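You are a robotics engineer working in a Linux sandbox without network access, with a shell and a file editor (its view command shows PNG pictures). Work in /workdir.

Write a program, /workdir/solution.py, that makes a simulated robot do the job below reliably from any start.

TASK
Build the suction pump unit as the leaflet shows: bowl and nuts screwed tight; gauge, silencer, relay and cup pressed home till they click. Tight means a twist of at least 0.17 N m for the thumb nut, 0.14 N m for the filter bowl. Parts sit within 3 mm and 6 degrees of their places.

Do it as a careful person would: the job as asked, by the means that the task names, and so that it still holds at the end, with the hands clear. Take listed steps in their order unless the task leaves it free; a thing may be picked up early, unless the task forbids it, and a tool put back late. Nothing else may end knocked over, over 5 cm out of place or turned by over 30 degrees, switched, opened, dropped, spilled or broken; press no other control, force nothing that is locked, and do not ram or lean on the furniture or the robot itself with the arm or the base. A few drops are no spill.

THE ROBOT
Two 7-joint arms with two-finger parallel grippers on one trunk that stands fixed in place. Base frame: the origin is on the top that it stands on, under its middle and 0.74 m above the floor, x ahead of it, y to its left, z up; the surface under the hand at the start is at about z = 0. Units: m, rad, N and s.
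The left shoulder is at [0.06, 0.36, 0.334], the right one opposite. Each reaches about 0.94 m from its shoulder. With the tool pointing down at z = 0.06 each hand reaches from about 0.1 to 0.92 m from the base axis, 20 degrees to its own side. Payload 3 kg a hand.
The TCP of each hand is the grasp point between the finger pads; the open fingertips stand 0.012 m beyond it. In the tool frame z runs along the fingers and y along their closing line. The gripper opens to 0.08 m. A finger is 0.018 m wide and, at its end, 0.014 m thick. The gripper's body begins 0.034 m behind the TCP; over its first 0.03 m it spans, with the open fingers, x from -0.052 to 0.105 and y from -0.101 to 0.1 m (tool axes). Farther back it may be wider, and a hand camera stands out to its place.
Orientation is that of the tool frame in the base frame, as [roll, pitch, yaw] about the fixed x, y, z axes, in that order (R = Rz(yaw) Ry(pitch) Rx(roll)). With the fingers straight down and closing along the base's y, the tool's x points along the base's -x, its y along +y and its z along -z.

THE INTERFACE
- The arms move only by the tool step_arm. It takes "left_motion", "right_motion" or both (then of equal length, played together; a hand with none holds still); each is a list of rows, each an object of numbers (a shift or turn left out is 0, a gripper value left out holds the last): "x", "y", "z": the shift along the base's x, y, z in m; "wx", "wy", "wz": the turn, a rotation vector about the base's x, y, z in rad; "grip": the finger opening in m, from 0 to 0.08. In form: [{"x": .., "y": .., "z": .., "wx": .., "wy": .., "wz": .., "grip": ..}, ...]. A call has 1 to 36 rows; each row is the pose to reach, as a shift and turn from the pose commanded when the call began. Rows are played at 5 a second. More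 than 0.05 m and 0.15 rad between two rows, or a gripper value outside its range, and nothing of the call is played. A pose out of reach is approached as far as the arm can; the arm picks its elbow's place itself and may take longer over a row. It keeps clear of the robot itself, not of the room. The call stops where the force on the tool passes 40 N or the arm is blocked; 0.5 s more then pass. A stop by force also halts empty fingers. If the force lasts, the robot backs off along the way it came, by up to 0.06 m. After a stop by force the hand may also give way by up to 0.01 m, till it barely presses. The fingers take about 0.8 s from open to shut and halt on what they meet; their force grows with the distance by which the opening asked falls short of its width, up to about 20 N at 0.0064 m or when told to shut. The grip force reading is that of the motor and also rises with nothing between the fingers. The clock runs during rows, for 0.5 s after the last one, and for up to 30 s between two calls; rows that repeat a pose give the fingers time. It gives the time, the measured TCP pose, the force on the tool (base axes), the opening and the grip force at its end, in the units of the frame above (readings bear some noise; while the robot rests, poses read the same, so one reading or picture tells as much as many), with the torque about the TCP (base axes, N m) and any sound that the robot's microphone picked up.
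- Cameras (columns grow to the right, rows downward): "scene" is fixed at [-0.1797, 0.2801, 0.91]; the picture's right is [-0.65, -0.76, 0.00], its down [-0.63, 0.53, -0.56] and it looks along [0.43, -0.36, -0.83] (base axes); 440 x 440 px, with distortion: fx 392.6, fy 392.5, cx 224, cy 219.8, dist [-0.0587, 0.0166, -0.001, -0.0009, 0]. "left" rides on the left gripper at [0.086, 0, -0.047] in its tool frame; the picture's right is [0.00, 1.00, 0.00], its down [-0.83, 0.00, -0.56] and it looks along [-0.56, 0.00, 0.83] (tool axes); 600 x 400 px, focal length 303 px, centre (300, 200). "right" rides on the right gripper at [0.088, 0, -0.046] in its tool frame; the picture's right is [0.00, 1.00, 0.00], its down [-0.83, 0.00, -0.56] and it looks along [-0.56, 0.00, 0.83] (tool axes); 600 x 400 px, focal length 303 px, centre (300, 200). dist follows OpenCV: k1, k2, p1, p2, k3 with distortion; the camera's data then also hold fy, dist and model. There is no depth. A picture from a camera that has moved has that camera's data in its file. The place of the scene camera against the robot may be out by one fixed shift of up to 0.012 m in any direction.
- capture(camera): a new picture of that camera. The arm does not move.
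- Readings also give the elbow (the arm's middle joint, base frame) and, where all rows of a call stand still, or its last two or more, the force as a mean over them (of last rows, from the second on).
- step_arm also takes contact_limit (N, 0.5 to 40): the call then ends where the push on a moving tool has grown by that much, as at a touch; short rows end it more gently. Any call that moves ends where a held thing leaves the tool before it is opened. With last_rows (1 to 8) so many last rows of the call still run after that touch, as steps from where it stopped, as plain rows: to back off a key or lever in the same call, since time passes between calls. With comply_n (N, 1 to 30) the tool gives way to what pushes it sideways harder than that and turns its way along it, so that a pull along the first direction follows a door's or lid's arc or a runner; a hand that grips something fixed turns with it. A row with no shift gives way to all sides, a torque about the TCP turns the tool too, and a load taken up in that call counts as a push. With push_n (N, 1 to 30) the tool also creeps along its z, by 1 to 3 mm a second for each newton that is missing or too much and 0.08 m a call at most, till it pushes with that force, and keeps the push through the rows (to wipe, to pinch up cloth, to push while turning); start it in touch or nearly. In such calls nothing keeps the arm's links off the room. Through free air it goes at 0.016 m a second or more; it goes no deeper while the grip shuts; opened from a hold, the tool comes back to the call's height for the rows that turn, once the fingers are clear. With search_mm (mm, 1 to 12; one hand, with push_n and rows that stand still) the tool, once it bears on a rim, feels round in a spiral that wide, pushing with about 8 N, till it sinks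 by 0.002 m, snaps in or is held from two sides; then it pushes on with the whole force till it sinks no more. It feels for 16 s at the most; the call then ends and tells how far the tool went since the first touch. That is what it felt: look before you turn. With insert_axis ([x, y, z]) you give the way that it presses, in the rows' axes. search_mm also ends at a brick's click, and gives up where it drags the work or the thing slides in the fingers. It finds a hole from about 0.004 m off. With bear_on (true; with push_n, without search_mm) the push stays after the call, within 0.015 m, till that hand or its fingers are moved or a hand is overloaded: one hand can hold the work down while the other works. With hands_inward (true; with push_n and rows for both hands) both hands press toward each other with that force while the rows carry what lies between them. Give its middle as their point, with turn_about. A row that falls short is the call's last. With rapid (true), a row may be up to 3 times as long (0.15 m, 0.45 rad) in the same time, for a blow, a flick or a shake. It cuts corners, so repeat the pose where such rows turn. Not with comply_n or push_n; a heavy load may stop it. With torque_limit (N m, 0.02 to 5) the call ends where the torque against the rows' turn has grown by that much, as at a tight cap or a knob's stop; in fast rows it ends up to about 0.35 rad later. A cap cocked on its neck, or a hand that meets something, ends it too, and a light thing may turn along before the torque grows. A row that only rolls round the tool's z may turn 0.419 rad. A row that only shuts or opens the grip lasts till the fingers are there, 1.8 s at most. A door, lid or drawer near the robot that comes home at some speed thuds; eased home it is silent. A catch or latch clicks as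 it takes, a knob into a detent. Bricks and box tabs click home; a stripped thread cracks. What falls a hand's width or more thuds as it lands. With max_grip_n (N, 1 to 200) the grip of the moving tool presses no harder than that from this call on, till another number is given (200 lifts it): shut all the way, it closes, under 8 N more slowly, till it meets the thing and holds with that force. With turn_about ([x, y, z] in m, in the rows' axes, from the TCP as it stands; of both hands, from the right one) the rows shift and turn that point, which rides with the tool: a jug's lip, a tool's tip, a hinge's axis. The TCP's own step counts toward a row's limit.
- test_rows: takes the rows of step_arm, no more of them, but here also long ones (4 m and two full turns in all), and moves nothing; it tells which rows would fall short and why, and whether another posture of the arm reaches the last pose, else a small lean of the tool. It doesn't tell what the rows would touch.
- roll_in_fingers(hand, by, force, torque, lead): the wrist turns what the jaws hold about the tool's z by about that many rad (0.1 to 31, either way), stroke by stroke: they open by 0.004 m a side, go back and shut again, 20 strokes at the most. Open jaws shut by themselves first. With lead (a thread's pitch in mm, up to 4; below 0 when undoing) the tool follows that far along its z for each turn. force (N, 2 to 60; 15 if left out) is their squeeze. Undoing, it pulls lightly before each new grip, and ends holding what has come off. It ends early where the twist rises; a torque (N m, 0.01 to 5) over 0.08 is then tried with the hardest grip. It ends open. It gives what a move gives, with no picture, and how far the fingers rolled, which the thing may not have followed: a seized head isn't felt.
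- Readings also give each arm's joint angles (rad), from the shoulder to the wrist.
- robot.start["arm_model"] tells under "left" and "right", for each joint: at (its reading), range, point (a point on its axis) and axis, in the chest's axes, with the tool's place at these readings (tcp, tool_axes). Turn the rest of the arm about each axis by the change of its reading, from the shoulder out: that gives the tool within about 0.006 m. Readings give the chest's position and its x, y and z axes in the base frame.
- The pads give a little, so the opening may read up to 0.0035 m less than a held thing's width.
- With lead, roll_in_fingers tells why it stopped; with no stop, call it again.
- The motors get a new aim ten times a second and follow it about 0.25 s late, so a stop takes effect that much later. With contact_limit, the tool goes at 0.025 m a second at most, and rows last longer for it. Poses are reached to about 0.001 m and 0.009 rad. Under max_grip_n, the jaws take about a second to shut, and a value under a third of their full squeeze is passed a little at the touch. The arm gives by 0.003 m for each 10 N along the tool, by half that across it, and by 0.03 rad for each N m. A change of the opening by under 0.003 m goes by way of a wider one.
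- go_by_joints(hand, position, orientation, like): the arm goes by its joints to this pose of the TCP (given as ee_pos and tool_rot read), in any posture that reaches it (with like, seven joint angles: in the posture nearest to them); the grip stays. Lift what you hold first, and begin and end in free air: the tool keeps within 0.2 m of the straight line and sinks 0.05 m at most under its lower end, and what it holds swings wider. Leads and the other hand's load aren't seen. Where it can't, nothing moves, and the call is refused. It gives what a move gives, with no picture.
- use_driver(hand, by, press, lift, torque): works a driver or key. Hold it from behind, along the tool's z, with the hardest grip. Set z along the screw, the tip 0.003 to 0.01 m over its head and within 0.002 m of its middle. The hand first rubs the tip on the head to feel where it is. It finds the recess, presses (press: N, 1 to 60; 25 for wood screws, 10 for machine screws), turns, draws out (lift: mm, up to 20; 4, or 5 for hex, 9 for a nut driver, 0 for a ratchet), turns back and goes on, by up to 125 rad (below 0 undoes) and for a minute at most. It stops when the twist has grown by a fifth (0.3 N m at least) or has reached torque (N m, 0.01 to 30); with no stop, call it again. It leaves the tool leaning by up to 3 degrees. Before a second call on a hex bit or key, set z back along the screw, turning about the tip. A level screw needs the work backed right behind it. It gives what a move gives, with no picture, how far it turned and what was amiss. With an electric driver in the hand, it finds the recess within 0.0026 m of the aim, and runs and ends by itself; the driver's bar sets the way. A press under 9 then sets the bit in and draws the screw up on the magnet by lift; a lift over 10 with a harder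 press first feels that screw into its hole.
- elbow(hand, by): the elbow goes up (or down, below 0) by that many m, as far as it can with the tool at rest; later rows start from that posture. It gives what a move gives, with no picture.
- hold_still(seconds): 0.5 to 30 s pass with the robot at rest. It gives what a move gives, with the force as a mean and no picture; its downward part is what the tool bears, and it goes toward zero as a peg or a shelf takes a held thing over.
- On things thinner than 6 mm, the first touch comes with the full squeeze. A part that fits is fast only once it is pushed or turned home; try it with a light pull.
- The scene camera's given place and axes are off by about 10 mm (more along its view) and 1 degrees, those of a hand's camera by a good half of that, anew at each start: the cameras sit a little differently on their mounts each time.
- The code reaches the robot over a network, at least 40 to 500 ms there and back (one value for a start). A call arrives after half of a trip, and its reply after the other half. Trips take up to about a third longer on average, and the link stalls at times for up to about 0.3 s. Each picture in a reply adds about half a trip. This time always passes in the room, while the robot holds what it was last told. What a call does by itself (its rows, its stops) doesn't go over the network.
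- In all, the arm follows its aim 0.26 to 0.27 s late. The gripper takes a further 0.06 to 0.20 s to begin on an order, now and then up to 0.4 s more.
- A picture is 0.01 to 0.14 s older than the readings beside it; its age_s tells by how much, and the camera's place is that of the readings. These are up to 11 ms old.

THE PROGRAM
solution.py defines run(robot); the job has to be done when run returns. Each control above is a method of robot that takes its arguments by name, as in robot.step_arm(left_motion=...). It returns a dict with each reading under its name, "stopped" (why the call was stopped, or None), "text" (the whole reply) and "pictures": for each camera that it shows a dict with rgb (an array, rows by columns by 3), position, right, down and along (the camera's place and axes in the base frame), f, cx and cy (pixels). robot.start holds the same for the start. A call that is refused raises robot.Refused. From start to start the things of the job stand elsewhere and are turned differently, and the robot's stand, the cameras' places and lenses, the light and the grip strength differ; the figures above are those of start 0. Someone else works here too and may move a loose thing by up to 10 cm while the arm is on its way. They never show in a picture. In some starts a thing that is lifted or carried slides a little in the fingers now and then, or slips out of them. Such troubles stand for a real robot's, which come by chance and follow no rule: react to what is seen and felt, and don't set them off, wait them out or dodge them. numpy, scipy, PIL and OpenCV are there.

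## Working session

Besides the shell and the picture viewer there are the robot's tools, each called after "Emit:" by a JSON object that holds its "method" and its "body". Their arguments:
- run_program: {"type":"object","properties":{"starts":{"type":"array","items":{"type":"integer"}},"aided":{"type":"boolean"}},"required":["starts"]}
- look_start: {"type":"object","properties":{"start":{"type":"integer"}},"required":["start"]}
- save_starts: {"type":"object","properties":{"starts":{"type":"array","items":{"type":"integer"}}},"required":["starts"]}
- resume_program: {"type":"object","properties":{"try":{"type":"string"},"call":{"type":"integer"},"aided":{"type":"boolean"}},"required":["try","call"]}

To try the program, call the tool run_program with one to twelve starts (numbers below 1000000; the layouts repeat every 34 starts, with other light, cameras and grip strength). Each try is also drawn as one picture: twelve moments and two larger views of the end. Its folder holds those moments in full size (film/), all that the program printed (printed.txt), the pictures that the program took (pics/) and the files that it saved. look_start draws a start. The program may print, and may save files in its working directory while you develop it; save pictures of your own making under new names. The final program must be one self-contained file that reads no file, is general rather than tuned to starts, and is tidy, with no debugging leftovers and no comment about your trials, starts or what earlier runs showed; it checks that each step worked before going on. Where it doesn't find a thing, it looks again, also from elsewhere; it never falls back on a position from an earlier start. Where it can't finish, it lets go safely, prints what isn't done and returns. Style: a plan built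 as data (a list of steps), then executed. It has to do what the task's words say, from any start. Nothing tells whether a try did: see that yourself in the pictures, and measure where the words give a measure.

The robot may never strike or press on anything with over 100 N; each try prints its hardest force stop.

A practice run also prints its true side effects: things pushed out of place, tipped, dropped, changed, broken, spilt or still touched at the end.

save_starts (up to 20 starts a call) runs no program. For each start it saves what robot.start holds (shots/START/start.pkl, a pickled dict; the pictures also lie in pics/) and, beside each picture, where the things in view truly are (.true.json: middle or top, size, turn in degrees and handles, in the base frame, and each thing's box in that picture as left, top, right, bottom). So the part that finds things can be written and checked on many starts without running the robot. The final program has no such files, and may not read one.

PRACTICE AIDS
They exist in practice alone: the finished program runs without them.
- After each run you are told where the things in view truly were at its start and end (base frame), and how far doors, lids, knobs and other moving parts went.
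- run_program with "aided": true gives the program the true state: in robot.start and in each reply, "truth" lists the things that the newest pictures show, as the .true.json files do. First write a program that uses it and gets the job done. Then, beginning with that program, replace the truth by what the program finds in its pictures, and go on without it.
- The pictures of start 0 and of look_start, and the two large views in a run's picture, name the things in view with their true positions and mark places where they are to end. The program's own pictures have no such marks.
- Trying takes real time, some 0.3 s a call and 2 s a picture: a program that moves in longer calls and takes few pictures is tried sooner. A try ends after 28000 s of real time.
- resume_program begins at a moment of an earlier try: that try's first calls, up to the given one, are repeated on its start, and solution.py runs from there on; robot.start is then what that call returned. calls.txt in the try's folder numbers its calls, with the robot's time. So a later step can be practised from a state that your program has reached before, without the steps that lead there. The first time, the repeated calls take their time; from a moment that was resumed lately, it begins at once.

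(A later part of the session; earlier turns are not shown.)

Emit:
{"method": "run_program", "body": {"starts": [104,111,115,117,119,125,95,72,78], "aided": true}}

```text
start 104: the program ran to its end; ended at 1034 s after 529 calls; force stops 0; side effects: none; picture: runs/024_start104/film.png
truly, at the start (base frame, m): pump chassis middle [0.318, -0.122, 0.041], turned -89.0 degrees; rubber pad middle [0.32, 0.285, 0.006], turned -149.0 degrees; vacuum pump middle [0.281, 0.049, 0.038], turned -70.0 degrees; clamp plate middle [0.43, 0.13, 0.023], turned -90.0 degrees; filter element middle [0.459, -0.197, 0.015], turned -169.0 degrees; valve coil middle [0.124, -0.251, 0.015], turned 65.0 degrees; thumb nut middle [0.209, -0.004, 0.007], turned -108.0 degrees; thumb nut middle [0.133, 0.113, 0.007], turned -100.0 degrees; thumb nut middle [0.269, 0.125, 0.015], turned 113.0 degrees; filter bowl middle [0.443, -0.06, 0.024], turned -93.0 degrees; vacuum gauge middle [0.22, -0.395, 0.021], turned -13.0 degrees; bronze silencer middle [0.212, -0.135, 0.022], turned -76.0 degrees; relay middle [0.169, -0.163, 0.016], turned 165.0 degrees; suction cup middle [0.426, -0.494, 0.014], turned 52.0 degrees; leaflet middle [0.631, -0.097, 0.154], turned -97.0 degrees; large parts board middle [0.345, 0.13, 0.01], turned -90.0 degrees
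truly, at the end (base frame, m): pump chassis middle [0.317, -0.122, 0.041], turned -89.0 degrees; rubber pad middle [0.358, -0.071, 0.015], turned -89.0 degrees; vacuum pump middle [0.359, -0.071, 0.051], turned 1.0 degrees; clamp plate middle [0.358, -0.072, 0.045], turned -89.0 degrees; filter element middle [0.32, -0.319, 0.023], turned 103.0 degrees; valve coil middle [0.124, -0.251, 0.015], turned 65.0 degrees; thumb nut middle [0.209, -0.004, 0.007], turned -108.0 degrees; thumb nut middle [0.133, 0.113, 0.007], turned -100.0 degrees; thumb nut middle [0.283, 0.122, 0.015], turned 75.0 degrees; filter bowl middle [0.16, -0.099, 0.024], turned -34.0 degrees; vacuum gauge middle [0.275, -0.077, 0.038], turned 120.0 degrees; bronze silencer middle [0.36, -0.173, 0.037], turned -29.0 degrees; relay middle [0.361, -0.218, 0.035], turned 91.0 degrees; suction cup middle [0.274, -0.024, 0.047], turned -1.0 degrees; large parts board middle [0.345, 0.13, 0.01], turned -90.0 degrees; small parts board middle [0.351, -0.349, 0.014], turned -95.0 degrees

start 111: the program ran to its end; ended at 1041 s after 491 calls; force stops 0; side effects: none; picture: runs/024_start111/film.png
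truly, at the start (base frame, m): pump chassis middle [0.306, -0.165, 0.041], turned -87.0 degrees; rubber pad middle [0.17, 0.049, 0.006], turned -66.0 degrees; vacuum pump middle [0.201, 0.221, 0.03], turned -103.0 degrees; clamp plate middle [0.43, 0.08, 0.023], turned -90.0 degrees; filter element middle [0.462, -0.499, 0.015], turned -41.0 degrees; valve coil middle [0.394, -0.51, 0.015], turned 24.0 degrees; thumb nut middle [0.478, -0.075, 0.007], turned -123.0 degrees; thumb nut middle [0.535, 0.14, 0.007], turned -170.0 degrees; thumb nut middle [0.172, -0.2, 0.007], turned -28.0 degrees; filter bowl middle [0.468, -0.341, 0.024], turned 162.0 degrees; vacuum gauge middle [0.177, -0.135, 0.021], turned -154.0 degrees; bronze silencer middle [0.168, -0.441, 0.022], turned 27.0 degrees; relay middle [0.47, -0.225, 0.016], turned 5.0 degrees; suction cup middle [0.216, -0.33, 0.022], turned 28.0 degrees; leaflet middle [0.631, -0.263, 0.154], turned -93.0 degrees; large parts board middle [0.345, 0.08, 0.01], turned -90.0 degrees
truly, at the end (base frame, m): pump chassis middle [0.305, -0.164, 0.041], turned -87.0 degrees; rubber pad middle [0.343, -0.112, 0.015], turned -177.0 degrees; vacuum pump middle [0.344, -0.112, 0.051], turned -87.0 degrees; clamp plate middle [0.345, -0.112, 0.045], turned -87.0 degrees; filter element middle [0.301, 0.231, 0.015], turned -41.0 degrees; valve coil middle [0.394, -0.51, 0.015], turned 24.0 degrees; thumb nut middle [0.478, -0.075, 0.007], turned -123.0 degrees; thumb nut middle [0.535, 0.14, 0.007], turned -170.0 degrees; filter bowl middle [0.178, 0.032, 0.024], turned 13.0 degrees; vacuum gauge middle [0.26, -0.122, 0.038], turned -110.0 degrees; bronze silencer middle [0.35, -0.214, 0.037], turned 93.0 degrees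; relay middle [0.352, -0.258, 0.035], turned -177.0 degrees; suction cup middle [0.257, -0.069, 0.047], turned 130.0 degrees; large parts board middle [0.345, 0.08, 0.01], turned -90.0 degrees; red lead middle [0.293, 0.31, 0.003]; red plug middle [0.41, 0.274, 0.008], turned -90.0 degrees

start 115: the program ran to its end; ended at 171 s after 107 calls; force stops 0; side effects: pump silencer is still touched; picture: runs/024_start115/film.png
truly, at the start (base frame, m): pump chassis middle [0.31, -0.17, 0.041], turned -90.0 degrees; rubber pad middle [0.106, 0.047, 0.006], turned -37.0 degrees; vacuum pump middle [0.481, -0.123, 0.03], turned -175.0 degrees; clamp plate middle [0.43, 0.08, 0.023], turned -90.0 degrees; filter element middle [0.413, -0.332, 0.015], turned 155.0 degrees; valve coil middle [0.164, -0.096, 0.015], turned 6.0 degrees; thumb nut middle [0.227, 0.105, 0.015], turned -90.0 degrees; thumb nut middle [0.443, -0.197, 0.007], turned -171.0 degrees; filter bowl middle [0.401, -0.519, 0.024], turned 127.0 degrees; vacuum gauge middle [0.18, -0.194, 0.021], turned 114.0 degrees; bronze silencer middle [0.268, -0.531, 0.022], turned 160.0 degrees; relay middle [0.316, 0.006, 0.024], turned 123.0 degrees; suction cup middle [0.193, -0.345, 0.022], turned -24.0 degrees; leaflet middle [0.634, -0.116, 0.154], turned -90.0 degrees; small parts board middle [0.264, -0.402, 0.014], turned -91.0 degrees; large parts board middle [0.345, 0.08, 0.01], turned -90.0 degrees
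truly, at the end (base frame, m): pump chassis middle [0.31, -0.17, 0.041], turned -90.0 degrees; rubber pad middle [0.106, 0.047, 0.006], turned -37.0 degrees; vacuum pump middle [0.481, -0.123, 0.03], turned -175.0 degrees; filter element middle [0.413, -0.332, 0.015], turned 155.0 degrees; valve coil middle [0.164, -0.096, 0.015], turned 6.0 degrees; thumb nut middle [0.069, -0.065, 0.007], turned -121.0 degrees; thumb nut middle [0.227, 0.105, 0.015], turned -90.0 degrees; thumb nut middle [0.443, -0.197, 0.007], turned -171.0 degrees; filter bowl middle [0.401, -0.519, 0.024], turned 127.0 degrees; vacuum gauge middle [0.18, -0.194, 0.021], turned 114.0 degrees; bronze silencer middle [0.606, -0.311, 0.375], turned -93.0 degrees; relay middle [0.316, 0.006, 0.024], turned 123.0 degrees; suction cup middle [0.193, -0.345, 0.022], turned -24.0 degrees; leaflet middle [0.634, -0.116, 0.154], turned -90.0 degrees
CRASH

start 117: the program ran to its end; ended at 1434 s after 661 calls; force stops 0; side effects: rig red lead was pushed out of place; pump filter is still touched; picture: runs/024_start117/film.png
truly, at the start (base frame, m): pump chassis middle [0.31, -0.57, 0.041], turned -90.0 degrees; vacuum pump middle [0.367, -0.328, 0.038], turned 38.0 degrees; clamp plate middle [0.43, -0.32, 0.023], turned -90.0 degrees; filter element middle [0.158, -0.921, 0.015], turned 10.0 degrees; valve coil middle [0.157, -0.791, 0.015], turned 52.0 degrees; thumb nut middle [0.435, -0.17, 0.007], turned 35.0 degrees; thumb nut middle [0.408, -0.416, 0.015], turned -131.0 degrees; thumb nut middle [0.296, -0.262, 0.015], turned 165.0 degrees; filter bowl middle [0.177, -0.596, 0.024], turned 156.0 degrees; vacuum gauge middle [0.182, -0.508, 0.021], turned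 158.0 degrees; bronze silencer middle [0.407, -0.697, 0.022], turned 0.0 degrees; relay middle [0.457, -0.592, 0.016], turned 146.0 degrees; suction cup middle [0.419, -0.906, 0.014], turned -59.0 degrees; red plug middle [0.41, -0.054, 0.008], turned -90.0 degrees; red plug middle [0.41, -0.126, 0.008], turned -90.0 degrees; yellow plug middle [0.41, 0.014, 0.008], turned -90.0 degrees
truly, at the end (base frame, m): pump chassis middle [0.308, -0.569, 0.041], turned -89.0 degrees; rubber pad middle [0.351, -0.517, 0.018], turned -89.0 degrees; vacuum pump middle [0.347, -0.186, 0.03], turned 20.0 degrees; clamp plate middle [0.351, -0.519, 0.045], turned -89.0 degrees; filter element middle [0.22, -0.029, 0.124], turned -51.0 degrees; valve coil middle [0.157, -0.791, 0.015], turned 52.0 degrees; thumb nut middle [0.435, -0.17, 0.007], turned 35.0 degrees; thumb nut middle [0.299, -0.13, 0.007], turned -9.0 degrees; thumb nut middle [0.296, -0.262, 0.015], turned 165.0 degrees; filter bowl middle [0.177, -0.596, 0.024], turned 156.0 degrees; vacuum gauge middle [0.266, -0.524, 0.038], turned 180.0 degrees; bronze silencer middle [0.351, -0.62, 0.037], turned 1.0 degrees; relay middle [0.352, -0.665, 0.035], turned -179.0 degrees; suction cup middle [0.265, -0.471, 0.047], turned -86.0 degrees; yellow lead middle [0.293, 0.05, 0.003]; yellow plug middle [0.41, 0.014, 0.008], turned -90.0 degrees
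CRASH

start 119: the program ran to its end; ended at 1059 s after 516 calls; force stops 0; side effects: none; picture: runs/024_start119/film.png
truly, at the start (base frame, m): pump chassis middle [0.31, -0.17, 0.041], turned -90.0 degrees; rubber pad middle [0.253, 0.02, 0.014], turned 123.0 degrees; vacuum pump middle [0.366, 0.037, 0.038], turned 25.0 degrees; clamp plate middle [0.43, 0.08, 0.023], turned -90.0 degrees; filter element middle [0.462, -0.276, 0.015], turned -12.0 degrees; valve coil middle [0.457, -0.171, 0.015], turned -22.0 degrees; thumb nut middle [0.456, 0.169, 0.015], turned -94.0 degrees; thumb nut middle [0.163, -0.169, 0.007], turned 173.0 degrees; thumb nut middle [0.349, 0.241, 0.007], turned -2.0 degrees; filter bowl middle [0.11, -0.214, 0.024], turned -137.0 degrees; vacuum gauge middle [0.192, -0.258, 0.021], turned -134.0 degrees; bronze silencer middle [0.465, -0.405, 0.022], turned -133.0 degrees; relay middle [0.095, -0.146, 0.016], turned 94.0 degrees; suction cup middle [0.175, -0.524, 0.014], turned 75.0 degrees; leaflet middle [0.618, -0.206, 0.154], turned -92.0 degrees; small parts board middle [0.335, -0.395, 0.014], turned -90.0 degrees
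truly, at the end (base frame, m): pump chassis middle [0.308, -0.169, 0.041], turned -89.0 degrees; rubber pad middle [0.35, -0.118, 0.015], turned 92.0 degrees; vacuum pump middle [0.35, -0.118, 0.051], turned 90.0 degrees; clamp plate middle [0.351, -0.119, 0.045], turned -89.0 degrees; filter element middle [0.179, 0.031, 0.015], turned -70.0 degrees; valve coil middle [0.457, -0.171, 0.015], turned -22.0 degrees; thumb nut middle [0.456, 0.169, 0.015], turned -94.0 degrees; filter bowl middle [0.319, -0.366, 0.032], turned -77.0 degrees; vacuum gauge middle [0.266, -0.124, 0.038], turned -21.0 degrees; bronze silencer middle [0.351, -0.22, 0.037], turned -101.0 degrees; relay middle [0.352, -0.265, 0.035], turned 1.0 degrees; small parts board middle [0.335, -0.395, 0.014], turned -90.0 degrees; leaflet middle [0.618, -0.206, 0.154], turned -92.0 degrees

start 125: the program ran to its end; ended at 1180 s after 646 calls; force stops 0; side effects: none; picture: runs/024_start125/film.png
truly, at the start (base frame, m): pump chassis middle [0.31, -0.37, 0.041], turned -90.0 degrees; rubber pad middle [0.255, -0.206, 0.014], turned 115.0 degrees; vacuum pump middle [0.361, -0.209, 0.038], turned 131.0 degrees; clamp plate middle [0.43, -0.12, 0.023], turned -90.0 degrees; filter element middle [0.462, -0.408, 0.015], turned -65.0 degrees; valve coil middle [0.47, -0.355, 0.015], turned 83.0 degrees; thumb nut middle [0.422, -0.299, 0.007], turned -157.0 degrees; thumb nut middle [0.431, -0.251, 0.007], turned 120.0 degrees; thumb nut middle [0.159, -0.036, 0.007], turned -24.0 degrees; vacuum gauge middle [0.197, -0.404, 0.021], turned 0.0 degrees; bronze silencer middle [0.469, -0.312, 0.022], turned 5.0 degrees; relay middle [0.177, -0.193, 0.016], turned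 -120.0 degrees; suction cup middle [0.478, -0.707, 0.014], turned 51.0 degrees; small parts board middle [0.335, -0.595, 0.014], turned -90.0 degrees; red plug middle [0.41, 0.074, 0.008], turned -90.0 degrees; large parts board middle [0.345, -0.12, 0.01], turned -90.0 degrees
truly, at the end (base frame, m): pump chassis middle [0.309, -0.368, 0.041], turned -90.0 degrees; clamp plate middle [0.35, -0.318, 0.045], turned -90.0 degrees; filter element middle [0.267, -0.393, 0.048], turned -99.0 degrees; valve coil middle [0.47, -0.355, 0.015], turned 83.0 degrees; thumb nut middle [0.422, -0.299, 0.007], turned -157.0 degrees; thumb nut middle [0.28, -0.128, 0.015], turned 168.0 degrees; thumb nut middle [0.159, -0.036, 0.007], turned -24.0 degrees; filter bowl middle [0.267, -0.393, 0.055], turned -12.0 degrees; vacuum gauge middle [0.267, -0.323, 0.038], turned 60.0 degrees; bronze silencer middle [0.351, -0.42, 0.037], turned 0.0 degrees; relay middle [0.351, -0.465, 0.035], turned -90.0 degrees; small parts board middle [0.335, -0.595, 0.014], turned -90.0 degrees; large parts board middle [0.345, -0.12, 0.01], turned -90.0 degrees; leaflet middle [0.651, -0.395, 0.154], turned -91.0 degrees

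start 95: the program ran to its end; ended at 1158 s after 587 calls; force stops 1, the hardest at 40 N; side effects: none; picture: runs/024_start95/film.png
truly, at the start (base frame, m): pump chassis middle [0.303, -0.167, 0.041], turned -95.0 degrees; rubber pad middle [0.211, 0.232, 0.006], turned -94.0 degrees; vacuum pump middle [0.349, 0.13, 0.038], turned -67.0 degrees; clamp plate middle [0.43, 0.08, 0.023], turned -90.0 degrees; filter element middle [0.448, -0.411, 0.023], turned 173.0 degrees; valve coil middle [0.448, -0.335, 0.023], turned 79.0 degrees; thumb nut middle [0.1, -0.197, 0.007], turned -130.0 degrees; filter bowl middle [0.11, -0.13, 0.024], turned 174.0 degrees; vacuum gauge middle [0.316, -0.34, 0.029], turned 47.0 degrees; relay middle [0.129, -0.017, 0.016], turned -84.0 degrees; suction cup middle [0.323, -0.52, 0.014], turned -68.0 degrees; leaflet middle [0.635, -0.173, 0.154], turned -87.0 degrees; red plug middle [0.41, 0.274, 0.008], turned -90.0 degrees; small parts board middle [0.335, -0.395, 0.014], turned -90.0 degrees; red plug middle [0.41, 0.346, 0.008], turned -90.0 degrees; large parts board middle [0.345, 0.08, 0.01], turned -90.0 degrees
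truly, at the end (base frame, m): pump chassis middle [0.303, -0.166, 0.041], turned -94.0 degrees; rubber pad middle [0.349, -0.119, 0.015], turned 176.0 degrees; vacuum pump middle [0.349, -0.12, 0.051], turned -5.0 degrees; clamp plate middle [0.349, -0.12, 0.045], turned -94.0 degrees; valve coil middle [0.448, -0.335, 0.023], turned 79.0 degrees; filter bowl middle [0.161, -0.109, 0.024], turned -155.0 degrees; vacuum gauge middle [0.32, -0.37, 0.029], turned 47.0 degrees; relay middle [0.18, -0.009, 0.016], turned -27.0 degrees; large parts board middle [0.345, 0.08, 0.01], turned -90.0 degrees; small parts board middle [0.335, -0.395, 0.014], turned -90.0 degrees

start 72: the program ran to its end; ended at 976 s after 545 calls; force stops 0; side effects: none; picture: runs/024_start72/film.png
truly, at the start (base frame, m): pump chassis middle [0.309, -0.115, 0.041], turned -97.0 degrees; rubber pad middle [0.14, 0.017, 0.006], turned -71.0 degrees; vacuum pump middle [0.118, 0.238, 0.03], turned 105.0 degrees; clamp plate middle [0.43, 0.13, 0.023], turned -90.0 degrees; filter element middle [0.461, -0.016, 0.015], turned -121.0 degrees; valve coil middle [0.084, -0.194, 0.015], turned -45.0 degrees; thumb nut middle [0.328, 0.128, 0.015], turned 124.0 degrees; thumb nut middle [0.465, 0.037, 0.015], turned -151.0 degrees; filter bowl middle [0.463, -0.085, 0.024], turned -107.0 degrees; vacuum gauge middle [0.449, -0.317, 0.029], turned -115.0 degrees; bronze silencer middle [0.322, -0.288, 0.016], turned 59.0 degrees; suction cup middle [0.282, -0.484, 0.014], turned 101.0 degrees; leaflet middle [0.618, -0.214, 0.154], turned -90.0 degrees; small parts board middle [0.335, -0.345, 0.014], turned -90.0 degrees; large parts board middle [0.345, 0.13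, 0.01], turned -90.0 degrees
truly, at the end (base frame, m): pump chassis middle [0.308, -0.114, 0.041], turned -96.0 degrees; rubber pad middle [0.355, -0.069, 0.015], turned 174.0 degrees; vacuum pump middle [0.355, -0.069, 0.051], turned -96.0 degrees; clamp plate middle [0.354, -0.069, 0.045], turned -96.0 degrees; filter element middle [0.18, 0.0, 0.015], turned -120.0 degrees; valve coil middle [0.084, -0.194, 0.015], turned -45.0 degrees; thumb nut middle [0.328, 0.128, 0.015], turned 124.0 degrees; thumb nut middle [0.178, 0.082, 0.007], turned -114.0 degrees; thumb nut middle [0.168, -0.126, 0.007], turned 170.0 degrees; filter bowl middle [0.26, -0.317, 0.032], turned 103.0 degrees; vacuum gauge middle [0.261, 0.08, 0.029], turned -55.0 degrees; bronze silencer middle [0.26, 0.182, 0.03], turned 61.0 degrees; relay middle [0.321, 0.281, 0.016], turned -6.0 degrees; suction cup middle [0.179, 0.181, 0.014], turned -79.0 degrees; red lead middle [0.293, 0.36, 0.003]; red plug middle [0.41, 0.324, 0.008], turned -90.0 degrees

start 78: the program ran to its end; ended at 1098 s after 557 calls; force stops 0; side effects: none; picture: runs/024_start78/film.png
truly, at the start (base frame, m): pump chassis middle [0.31, -0.17, 0.041], turned -90.0 degrees; rubber pad middle [0.429, -0.024, 0.013], turned 54.0 degrees; vacuum pump middle [0.349, 0.215, 0.03], turned -33.0 degrees; clamp plate middle [0.43, 0.08, 0.023], turned -90.0 degrees; filter element middle [0.187, -0.091, 0.015], turned 134.0 degrees; valve coil middle [0.184, -0.398, 0.023], turned 169.0 degrees; thumb nut middle [0.16, 0.058, 0.007], turned 56.0 degrees; thumb nut middle [0.169, -0.212, 0.007], turned 37.0 degrees; thumb nut middle [0.554, 0.184, 0.007], turned 60.0 degrees; filter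 bowl middle [0.465, -0.523, 0.024], turned -90.0 degrees; vacuum gauge middle [0.254, -0.467, 0.029], turned 60.0 degrees; bronze silencer middle [0.271, -0.363, 0.016], turned 87.0 degrees; relay middle [0.435, -0.283, 0.016], turned 6.0 degrees; suction cup middle [0.491, -0.362, 0.014], turned -100.0 degrees; leaflet middle [0.635, -0.23, 0.154], turned -91.0 degrees; small parts board middle [0.292, -0.405, 0.014], turned -91.0 degrees
truly, at the end (base frame, m): pump chassis middle [0.309, -0.169, 0.041], turned -89.0 degrees; rubber pad middle [0.352, -0.118, 0.015], turned 91.0 degrees; vacuum pump middle [0.279, 0.07, 0.038], turned -34.0 degrees; filter element middle [0.161, -0.129, 0.015], turned 70.0 degrees; valve coil middle [0.184, -0.398, 0.023], turned 169.0 degrees; thumb nut middle [0.16, 0.058, 0.007], turned 56.0 degrees; thumb nut middle [0.277, -0.368, 0.015], turned 98.0 degrees; filter bowl middle [0.179, -0.029, 0.024], turned -120.0 degrees; vacuum gauge middle [0.254, -0.467, 0.029], turned 60.0 degrees; bronze silencer middle [0.352, -0.22, 0.037], turned 178.0 degrees; relay middle [0.352, -0.265, 0.035], turned -89.0 degrees; suction cup middle [0.266, -0.071, 0.047], turned -42.0 degrees; large parts board middle [0.345, 0.08, 0.01], turned -90.0 degrees; small parts board middle [0.292, -0.405, 0.014], turned -91.0 degrees
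```

```bash
cd /workdir && ls runs | tail -20 && cp -r runs/024_* keep/ ; ls keep | head -80; wc -l src/*.py
```

```text
023_start69
023_start70
023_start72
023_start76
023_start77
023_start78
023_start79
023_start81
023_start82
023_start95
023_start99
024_start104
024_start111
024_start115
024_start117
024_start119
024_start125
024_start72
024_start78
024_start95
017_start13
017_start15
017_start2
017_start20
017_start23
017_start9
018_start34
018_start35
018_start36
018_start37
018_start38
018_start39
018_start40
018_start41
018_start42
018_start43
018_start44
018_start45
019_start46
019_start47
019_start48
019_start49
019_start50
019_start51
019_start52
019_start53
019_start54
019_start55
019_start56
020_start57
020_start58
020_start59
020_start60
020_start61
020_start62
020_start63
020_start64
020_start65
020_start66
020_start67
021_start15
021_start21
023_start100
023_start69
023_start70
023_start72
023_start76
023_start77
023_start78
023_start79
023_start81
023_start82
023_start95
023_start99
024_start104
024_start111
024_start115
024_start117
024_start119
024_start125
024_start72
024_start78
024_start95
   286 src/a_geometry.py
   115 src/b_shapes.py
   298 src/c_arms.py
   185 src/d1_edges.py
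   130 src/d2_colour.py
   129 src/d3_find.py
    96 src/d4_room.py
    84 src/e_body.py
    54 src/exp0.py
   349 src/f_bench.py
   332 src/g_planner.py
   380 src/h_skills.py
    34 src/i_plan.py
    73 src/kin.py
    94 src/x_collect.py
    18 src/x_exam.py
   130 src/x_exp1.py
    55 src/x_exp2.py
    36 src/x_exp3.py
    44 src/x_exp4.py
    25 src/x_exp5.py
    24 src/x_exp6.py
   203 src/x_exp7.py
   192 src/x_log.py
    66 src/x_survey0.py
  3432 total
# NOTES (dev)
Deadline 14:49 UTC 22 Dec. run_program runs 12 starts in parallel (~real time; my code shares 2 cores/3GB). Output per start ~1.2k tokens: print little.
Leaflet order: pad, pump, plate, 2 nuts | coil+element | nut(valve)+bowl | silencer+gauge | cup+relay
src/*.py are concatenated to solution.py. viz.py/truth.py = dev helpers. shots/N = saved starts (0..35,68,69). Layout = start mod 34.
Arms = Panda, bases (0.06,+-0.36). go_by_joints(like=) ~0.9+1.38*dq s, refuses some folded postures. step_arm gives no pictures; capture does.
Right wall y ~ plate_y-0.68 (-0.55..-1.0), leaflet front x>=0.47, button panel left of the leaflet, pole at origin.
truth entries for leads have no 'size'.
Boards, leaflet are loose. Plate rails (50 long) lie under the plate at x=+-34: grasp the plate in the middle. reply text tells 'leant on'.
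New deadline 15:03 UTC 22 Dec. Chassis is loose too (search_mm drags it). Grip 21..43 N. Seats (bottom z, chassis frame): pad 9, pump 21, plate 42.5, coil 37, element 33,
valve nut touch 72.5 -> tight 66.5 (37 rad), bowl touch 31 -> 25 (19 rad), silencer 15 ('heard: snap', low force). search_mm=4 slid silencer off fitting. push_n=28 slides fingers.
```

```bash
cd /workdir && cat src/x_exp7.py src/x_log.py; cat lg.sh
```

```text
# ================================================================ experiment: insertion and screwing techniques
RNG = np.random.default_rng()


def true_of(name, near):
    name = {'chassis': 'pump chassis'}.get(name, name)
    T = [t for t in DEV['truth'] if t['name'] == name and 'centre' in t]
    return min(T, key=lambda t: norm(np.array(t['centre']) - near)) if T else None


def exp_update(self, views):
    b = self.bench
    state('views %s' % [v.number for v in views])
    part = self.held_part()
    t = true_of(part.name, part.centre)
    if t and norm(t['centre'] - part.centre) > 0.002:
        log('TRUTH says moved', show(part))
        b.held.grasp = Grasp(part.shape, inv(shift(t['centre'] - part.centre) @ part.pose) @ self.body.pose(b.held.hand), b.held.grasp.width)
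    t = true_of('chassis', b.chassis.centre)
    if t and norm((t['centre'] - b.chassis.centre)[:2]) > 0.0011:
        b.refit_chassis(views[0], [self.held_part()] + b.holder())
        log('chassis', show(b.chassis))


def spiral(radius, count, turns, dz=0.0):
    k = np.arange(1, count + 1) / count
    return [dict(x=float(radius * t * np.cos(2 * np.pi * turns * t)), y=float(radius * t * np.sin(2 * np.pi * turns * t)), z=dz) for t in k]


def technique(self, hand, name):
    call = lambda rows, **k: self.body.call('step_arm', **{hand + '_motion': rows}, **k)
    down = dict(insert_axis=[0, 0, -1])
    if name == 'search8':
        return call([dict(x=0.0)] * 3, push_n=8, search_mm=3, **down)
    if name == 'search4':
        return call([dict(x=0.0)] * 3, push_n=4, search_mm=2, **down)
    if name == 'push3':
        return call([dict(x=0.0)] * 2 + spiral(0.0025, 32, 3.5), push_n=3, **down)
    if name == 'push3c':
        return call([dict(x=0.0)] * 2 + spiral(0.0025, 32, 3.5), push_n=3, comply_n=4, **down)
    if name == 'push3l':
        return call([dict(x=0.0)] * 2 + spiral(0.0025, 32, 3.5), push_n=3, contact_limit=7, **down)
    if name == 'preload':
        return call([dict(x=0.0, z=-0.0013)] + spiral(0.0025, 32, 3.5, -0.0013), contact_limit=8)


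TECHS = ['search8', 'push3', 'push3c', 'preload', 'push3l', 'search4']


def exp_insert(self, step, approach):
    bench, body, hand = self.bench, self.body, approach.hand
    tool = self.hover(approach)
    seat = inv(bench.chassis.pose) @ tool @ inv(approach.grasp.pose)
    depth, overshoot = step.entry * MM - seat[2, 3], 0.003 * (seat[2, 3] < (step.rest + 1) * MM)
    self.feel()
    exp_update(self, bench.both_views(self.held_part().centre))
    first_time = step.part not in DEV.setdefault('tried', set())
    DEV['tried'].add(step.part)
    count = {'thumb nut': 9, 'filter element': 4, 'clamp plate': 2, 'valve coil': 2, 'filter bowl': 2}.get(step.part, 0) * first_time
    order = list(RNG.permutation(TECHS)) * 2
    trials = [(order[k], RNG.uniform(0.001, 0.0022) + 0.0008 * (step.part != 'thumb nut')) for k in range(count)]
    trials += [(t, 0) for t in RNG.permutation(['push3', 'push3c', 'search8', 'preload'])] * 2
    height = lambda: (self.held_part().pose[2, 3] - seat[2, 3]) / MM
    for k, (name, radius) in enumerate(trials):
        a = RNG.uniform(0, 7)
        nominal = bench.chassis.pose @ seat
        above = shift(radius * np.cos(a), radius * np.sin(a), depth + 0.004) @ nominal @ bench.held.grasp.pose
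        body.glide(hand, above, 5)
        body.glide(hand, shift(0, 0, -0.004 - depth - overshoot) @ above, 4, 0.0015)
        off = lambda: mm((self.held_part().pose - nominal)[:2, 3])
        t0, text = DEV['clock'], 'touch %.1f %s' % (height(), off())
        if not body.clicks and height() > min(2.5, depth / 2 / MM):
            try:
                r = technique(self, hand, name)
                text += ' > %s %.0fs %.1f %s F%s %s' % (name, DEV['clock'] - t0, height(), off(), np.round(r[hand + '_force']), str(r['stopped'])[17:70] if r['stopped'] else '')
            except Trouble as e:
                text += ' > %s refused %s' % (name, str(e)[:150])
            if not body.clicks:
                body.nudge(hand, (-height() * MM - overshoot) * UP, 5, 0.0015)
            text += ' > end %.1f' % height()
        seated = body.clicks or height() < min(2.5, depth / 2 / MM)
        log('TRIAL', step.part, 'depth %.1f r%.1f' % (depth / MM, radius / MM), text, 'OK' if seated else 'FAIL', 'click' * body.clicks)
        if seated and k >= count:
            break
        body.nudge(hand, max(0.003, above[2, 3] + 0.006 - body.pose(hand)[2, 3]) * UP, 12, 0.004)
        self.feel()
        exp_update(self, [bench.snap(hand)])
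    else:
        self.withdraw(hand)
        self.set_down()
        raise Trouble(f'the {step.part} would not go on')
    if step.finish == 'press':
        for limit in (6, 10, 15, 22):
            if not body.clicks:
                body.nudge(hand, -0.006 * UP, limit, 0.001)
                log('PRESS', step.part, limit, 'z %.1f' % (self.held_part().pose[2, 3] / MM), 'click' * body.clicks)
    bench.snap(hand)
    log('SEATED', show(self.held_part()), true_of(step.part, self.held_part().centre))
    body.grip(hand, approach.opening)
    self.placed, bench.held = Thing(step.part, approach.grasp.shape, seat), None
    bench.fitted.append(self.placed)
    self.withdraw(hand)
    exp_measure(self, step, hand)
    return True


def exp_measure(self, step, hand, tight=False):
    bench, placed = self.bench, self.placed
    site = placed.at(bench.chassis.pose @ placed.pose)
    views = [bench.snap(hand)]
    views += filter(None, [bench.look(site.centre, 0.17, 0.85, unlike=views)])
    state('placed %s' % [v.number for v in views])
    t = true_of(step.part, site.centre)
    log('PLACED', show(site), t)
    c = true_of('chassis', bench.chassis.centre)
    if c and norm((c['centre'] - bench.chassis.centre)[:2]) > 0.0011:
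        bench.refit_chassis(views[-1])
    if not t or norm((t['centre'] - site.centre)[:2]) > 0.004 or abs(t['centre'][2] - site.centre[2]) > 0.012:
        bench.fitted.remove(placed)
        bench.leads[site], self.placed = 1.0, None
        raise Trouble('not placed')
    placed.pose[2, 3] += t['centre'][2] - site.centre[2]


def exp_screw(self, step):
    bench, body = self.bench, self.body
    shape, width = self.placed.shape, KINDS[step.part].holds[0][1] * MM
    grasp = Grasp(shape, frame(DOWN, (0.0138 if step.pitch == 1 else 0.034) * UP), width)
    planner = Planner(bench, self.placed, bench.chassis.pose @ step.seat(step.home))
    for stroke in (2.5, 1.65, 0.82):
        if approach := planner.from_above([grasp], width + 0.007, stroke):
            break
    else:
        raise Trouble('no room to screw')
    hand, tool = approach.hand, self.hover(approach)
    self.come_down(hand, tool)
    log('SCREW', hand, stroke)

    def look():
        bench.snap(hand)
        t = true_of(step.part, tool[:3, 3])
        c = true_of('chassis', tool[:3, 3])
        return (t['yaw'], t['centre'][2], c and c['centre'][:2], c and c['yaw']) if t else (0, 0, 0, 0)

    before, idle, n = look(), 0, int(round(stroke / 0.415))
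    squeezes = list(RNG.permutation([0.002, 0.003, 0.0045]))
    for k in range(int(60 / stroke)):
        squeeze = squeezes[k % 3]
        body.call('step_arm', **body.motion(hand, tool))
        axis = body.pose(hand)[:3, 2]
        roll = lambda a, **g: dict(zip(('wx', 'wy', 'wz'), (a * axis).tolist()), **g)
        forth = [roll(stroke * (j + 1) / n) for j in range(n)]
        rows = [roll(0, grip=width - squeeze)] + forth + [roll(stroke), roll(stroke, grip=width + 0.007)] + forth[-2::-1] + [roll(0)]
        t0 = DEV['clock']
        r = body.call('step_arm', **{hand + '_motion': rows}, torque_limit=0.12)
        t1, q = DEV['clock'], r[hand + '_wrist_torque']
        if r['stopped']:
            body.grip(hand, width + 0.007)
        after = look()
        turned = (before[0] - after[0]) % 360
        log('STROKE', k, 'sq %.1f' % (squeeze / MM), '%.1fs' % (t1 - t0), 'turned', turned, 'of', round(np.degrees(stroke)), after[1:], q, str(r['stopped'])[:90], r.get('heard'))
        before = after
        idle += bool(r['stopped']) or (min(turned, 360 - turned) < 12 and k > 3)
        if idle >= 2:
            break
    for torque in (step.torque - 0.04, step.torque, step.torque):
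        body.call('step_arm', **body.motion(hand, tool, grip=width + 0.007))
        t0 = DEV['clock']
        r = body.call('roll_in_fingers', hand=hand, by=min(stroke, 1.0), force=15, torque=torque, lead=step.pitch)
        t1, after = DEV['clock'], look()
        log('TIGHTEN', '%.2f' % torque, '%.1fs' % (t1 - t0), 'turned', (before[0] - after[0]) % 360, after[1:], r.get('fingers rolled'), r.get('strokes'), r['stopped'], r.get('heard'))
        before = after
    body.call('step_arm', **body.motion(hand, tool, grip=width + 0.007))
    self.withdraw(hand)
    exp_measure(self, step, hand, True)


def exp_press(self, step):
    if not self.body.clicks:
        plain_press(self, step)


plain_press = Fitter.press
Fitter.insert, Fitter.screw, Fitter.press, Fitter.measure = exp_insert, exp_screw, exp_press, exp_measure
for name in ('insert', 'screw'):
    watch(Fitter, name, before=True)
PLAN = [PLAN[k] for k in (0, 1, 2, 3, 6, 8, 9, 10, 11, 12)]
DEV['limit'], ATTEMPTS = 1750, 3


def plain_run(robot):
    fitter = Fitter(robot, [s.part for s in PLAN] + ['thumb nut'] * 2 + ['valve coil'])
    fitter.persist(fitter.bench.survey)
    order = PLAN if RNG.uniform() < 0.5 else PLAN[6:] + PLAN[:6]
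    for step in order:
        try:
            fitter.carry_out(step)
        except Exception as e:
            log('GAVE UP', step.part, e if isinstance(e, Trouble) else traceback.format_exc()[-700:])
            fitter.recover()
            fitter.set_down()


# ================================================================ development logging (not in the final file)
import pickle, time, functools, traceback
np.set_printoptions(precision=3, suppress=True, linewidth=200)
DEV = dict(depth=0, truth=[], n=0, clock=0, file=None, states=[], shots=[], bench=None)


def log(*a):
    if DEV['file'] is None:
        DEV['file'] = open('log.txt', 'w')
    print('%3d %4.0f %3.0f' % (DEV['n'], DEV['clock'], time.process_time()), ' ' * DEV['depth'], *a, file=DEV['file'], flush=True)


def mm(v, d=1):
    return '[' + ' '.join('%.*f' % (d, x * 1e3) for x in np.ravel(v)) + ']'


def versus(thing):
    name = {'chassis': 'pump chassis'}.get(thing.name, thing.name)
    true = [t for t in DEV['truth'] if t['name'] == name and 'centre' in t]
    if not true:
        return ''
    t = min(true, key=lambda t: norm(np.array(t['centre']) - thing.centre))
    return ' err' + mm(thing.centre - t['centre']) + (' T%d' % t['tilt'] if abs(t['tilt'] - np.degrees(angle_between(thing.axis, UP))) > 2.5 else '')


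def show(x):
    if isinstance(x, Thing):
        return '<%s %s t%.0f y%.0f%s>' % (x.name, mm(x.centre, 0), np.degrees(angle_between(x.axis, UP)), np.degrees(np.arctan2(x.pose[1, 0], x.pose[0, 0])), versus(x))
    if isinstance(x, Grasp):
        return 'g%d/%.1f/w%.0f' % (round(np.degrees(x.slant)), x.pose[2, 3] * 1e3, x.width * 1e3)
    if isinstance(x, Approach):
        return '%s:%s t%.0f c%.1f' % (x.hand[0], show(x.grasp), np.degrees(angle_between(x.tools[0][:3, 2], -UP)), x.cost)
    if isinstance(x, Meeting):
        return 'pass>%s c%.1f' % (show(x.grasp), x.cost)
    if isinstance(x, Step):
        return x.part
    if isinstance(x, Hold):
        return 'hold %s %s' % (x.hand, show(x.grasp))
    if isinstance(x, View):
        return 'view#%s' % getattr(x, 'number', '')
    if isinstance(x, (list, tuple)):
        return '(' + ', '.join(map(show, x[:4])) + ')'
    if isinstance(x, np.ndarray):
        return mm(x[:3, 3]) if x.shape == (4, 4) else str(x) if x.size < 8 else 'array'
    if isinstance(x, (float, np.floating)):
        return '%.4g' % x
    return str(x)[:50]


def state(tag):
    b = DEV['bench']
    pack = lambda t: (t.name, t.pose.copy())
    DEV['states'].append(dict(
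        tag=tag, n=DEV['n'], wall=b.wall, furniture=[pack(t) for t in b.furniture], chassis=b.chassis and b.chassis.pose.copy(),
        back=b.furniture[-1].shape.corners[:, 0].min(),
        boards=[(t.shape is LARGE_BOARD, t.pose.copy()) for t in b.boards], fitted=[pack(t) for t in b.fitted],
        leads=[(*pack(t), s) for t, s in b.leads.items()], held=b.held and (b.held.hand, b.held.name, b.held.grasp.pose.copy(), b.held.grasp.width),
        cameras={h: (c.mount.copy(), list(c.greys)) for h, c in b.cameras.items()}, shunned={h: list(v) for h, v in b.shunned.items()},
        reading={k: v for k, v in b.body.reading.items() if k not in ('pictures', 'text', 'arm_model')}, truth=DEV['truth'], limits=b.body.limits))
    pickle.dump(DEV['states'], open('states.pkl', 'wb'))


def watch(owner, name, before=False, quiet=False, snapshot=False):
    inner = getattr(owner, name) if owner else globals()[name]

    @functools.wraps(inner)
    def outer(*a, **k):
        args = ' '.join(map(show, a[1:] if owner else a[:1]))
        if snapshot:
            state(name + ' ' + args)
        if before:
            log(name, args)
        DEV['depth'] += before
        try:
            r = inner(*a, **k)
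        except Trouble as e:
            DEV['depth'] -= before
            log('!!' if not getattr(e, 'told', 0) else '..', name, '' if before else args, e)
            e.told = 1
            raise
        DEV['depth'] -= before
        if not quiet and (r is not None or not before):
            log('=' if before else name + ' ' + args + ' =', show(r))
        return r
    setattr(owner, name, outer) if owner else globals().__setitem__(name, outer)


def logged_call(self, control, **k):
    DEV['n'] += 1
    if DEV['clock'] > DEV.get('limit', 3300):
        raise SystemExit('out of practice time')
    try:
        r = plain_call(self, control, **k)
    except Trouble as e:
        DEV['n'] -= 1
        log('REFUSED', str(e)[:260], np.round(k.get('like', 0), 2))
        raise
    DEV['clock'] = r.get('clock', DEV['clock'])
    if r.get('truth'):
        DEV['truth'] = r['truth']
    if control == 'test_rows':
        if 'fall short' in r['text']:
            log('TEST', r['text'][:300].replace('\n', ' '))
        return r
    if control == 'capture':
        return r
    hand = k.get('hand') or [x for x in k if x.endswith('_motion')][0][:-7]
    notes = [l[:200] for l in r['text'].split('\n') if not l.startswith(('left_', 'right_', 'clock', 'chest', 'truth', '{', '[', ' ', 'stops so', 'head pan', 'hardest', 'stopped in')) and 'joints allow' not in l and l]
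    rows = k.get(hand + '_motion')
    if control == 'go_by_joints' and np.abs(np.array(r[hand + '_joint angles']) - k['like']).max() > 0.1:
        log('DEVIATED', np.round(np.array(r[hand + '_joint angles']) - k['like'], 2), np.round(k['like'], 2))
    what = control if not rows else 'grip %.1f' % (rows[-1]['grip'] * 1e3) if 'x' not in rows[-1] else 'rows%d %s lim%s' % (len(rows), mm([rows[-1].get(c, 0) for c in 'xyz']), k.get('contact_limit', '-'))
    if control != 'go_by_joints' or notes or r['stopped']:
        log('   .', hand[0], what, '>', mm(r[hand + '_ee_pos']), 'F', np.round(r[hand + '_force']), 'o%.1f' % (r[hand + '_opening'] * 1e3), 'g%.0f' % r[hand + '_grasp_force'],
            ('STOP ' + r['stopped'][:110]) if r['stopped'] else '', notes or '', 'q7 %.2f' % self.joints(hand)[6] if control == 'roll_in_fingers' else '')
    return r


plain_call, Body.call = Body.call, logged_call
plain_snap, plain_init = Bench.snap, Bench.__init__


def logged_snap(self, hand):
    view = plain_snap(self, hand)
    view.number = DEV['n']
    DEV['shots'].append(dict(n=DEV['n'], hand=hand, tool=view.tool, opening=view.opening, truth=DEV['truth']))
    pickle.dump(DEV['shots'], open('shots.pkl', 'wb'))
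    return view


def logged_init(self, *a):
    plain_init(self, *a)
    DEV['bench'] = self


Bench.snap, Bench.__init__ = logged_snap, logged_init
for name in ('survey', 'find_chassis', 'examine'):
    watch(Bench, name, before=True)
watch(Bench, 'find', before=True, snapshot=True)
for name in ('look', 'refit_chassis'):
    watch(Bench, name)
watch(Bench, 'travel', quiet=True)
watch(Planner, 'best', snapshot=True)
watch(Planner, 'screwing')
watch(Planner, 'snatching')
for name in ('carry_out', 'make_room', 'pick', 'hand_over', 'set_down', 'insert', 'measure', 'press', 'screw'):
    watch(Fitter, name, before=True, snapshot=name in ('measure',))
for name in ('close_on', 'withdraw', 'feel'):
    watch(Fitter, name, quiet=name != 'close_on')
watch(Fitter, 'regard', snapshot=True)
for name in ('study', 'wall_foot'):
    watch(None, name)
plain_survey, plain_regard, plain_measure = Bench.survey, Fitter.regard, Fitter.measure


def logged_survey(self):
    plain_survey(self)
    log('WALL %.3f' % self.wall, show(self.chassis), *map(show, self.furniture[:2] + self.boards))
    for t in self.loose():
        log('  lead %.2f' % self.leads[t], show(t))
    log('  missing', self.missing(), 'spare', len(self.leads) - len(self.loose()))
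    state('surveyed')


def logged_regard(self, views):
    before = self.held_part()
    r = plain_regard(self, views)
    log('  in hand was', show(before), 'now', show(self.held_part()))
    return r


def logged_measure(self, step, hand, *a):
    plain_measure(self, step, hand, *a)
    log('  SITS at %.1f' % (self.placed.pose[2, 3] / MM), show(self.placed.at(self.bench.chassis.pose @ self.placed.pose)), show(self.bench.chassis))


Bench.survey, Fitter.regard, Fitter.measure = logged_survey, logged_regard, logged_measure
plain_run = run


def run(robot):
    try:
        plain_run(robot)
    except SystemExit:
        log('TIME LIMIT')
    except Exception:
        log(traceback.format_exc())
        print('CRASH')
    finally:
        log('END')
#!/bin/sh
# lg.sh folder from to [v]   : compact log between call numbers
awk -v a=$2 -v b=$3 '$1+0>=a && $1+0<=b' runs/$1/log.txt | if [ -z "$4" ]; then grep -v -E '   \. | look |study|lead '; else grep -v -E 'lead '; fi | sed -E 's/^ *([0-9]+) +[0-9]+ +[0-9]+ +/\1 /; s/vacuum |thumb |filter |bronze |suction |rubber |clamp |valve //g; s/stopped in row/row/; s/; the commanded pose.*//' | cut -c1-${W:-200}
```

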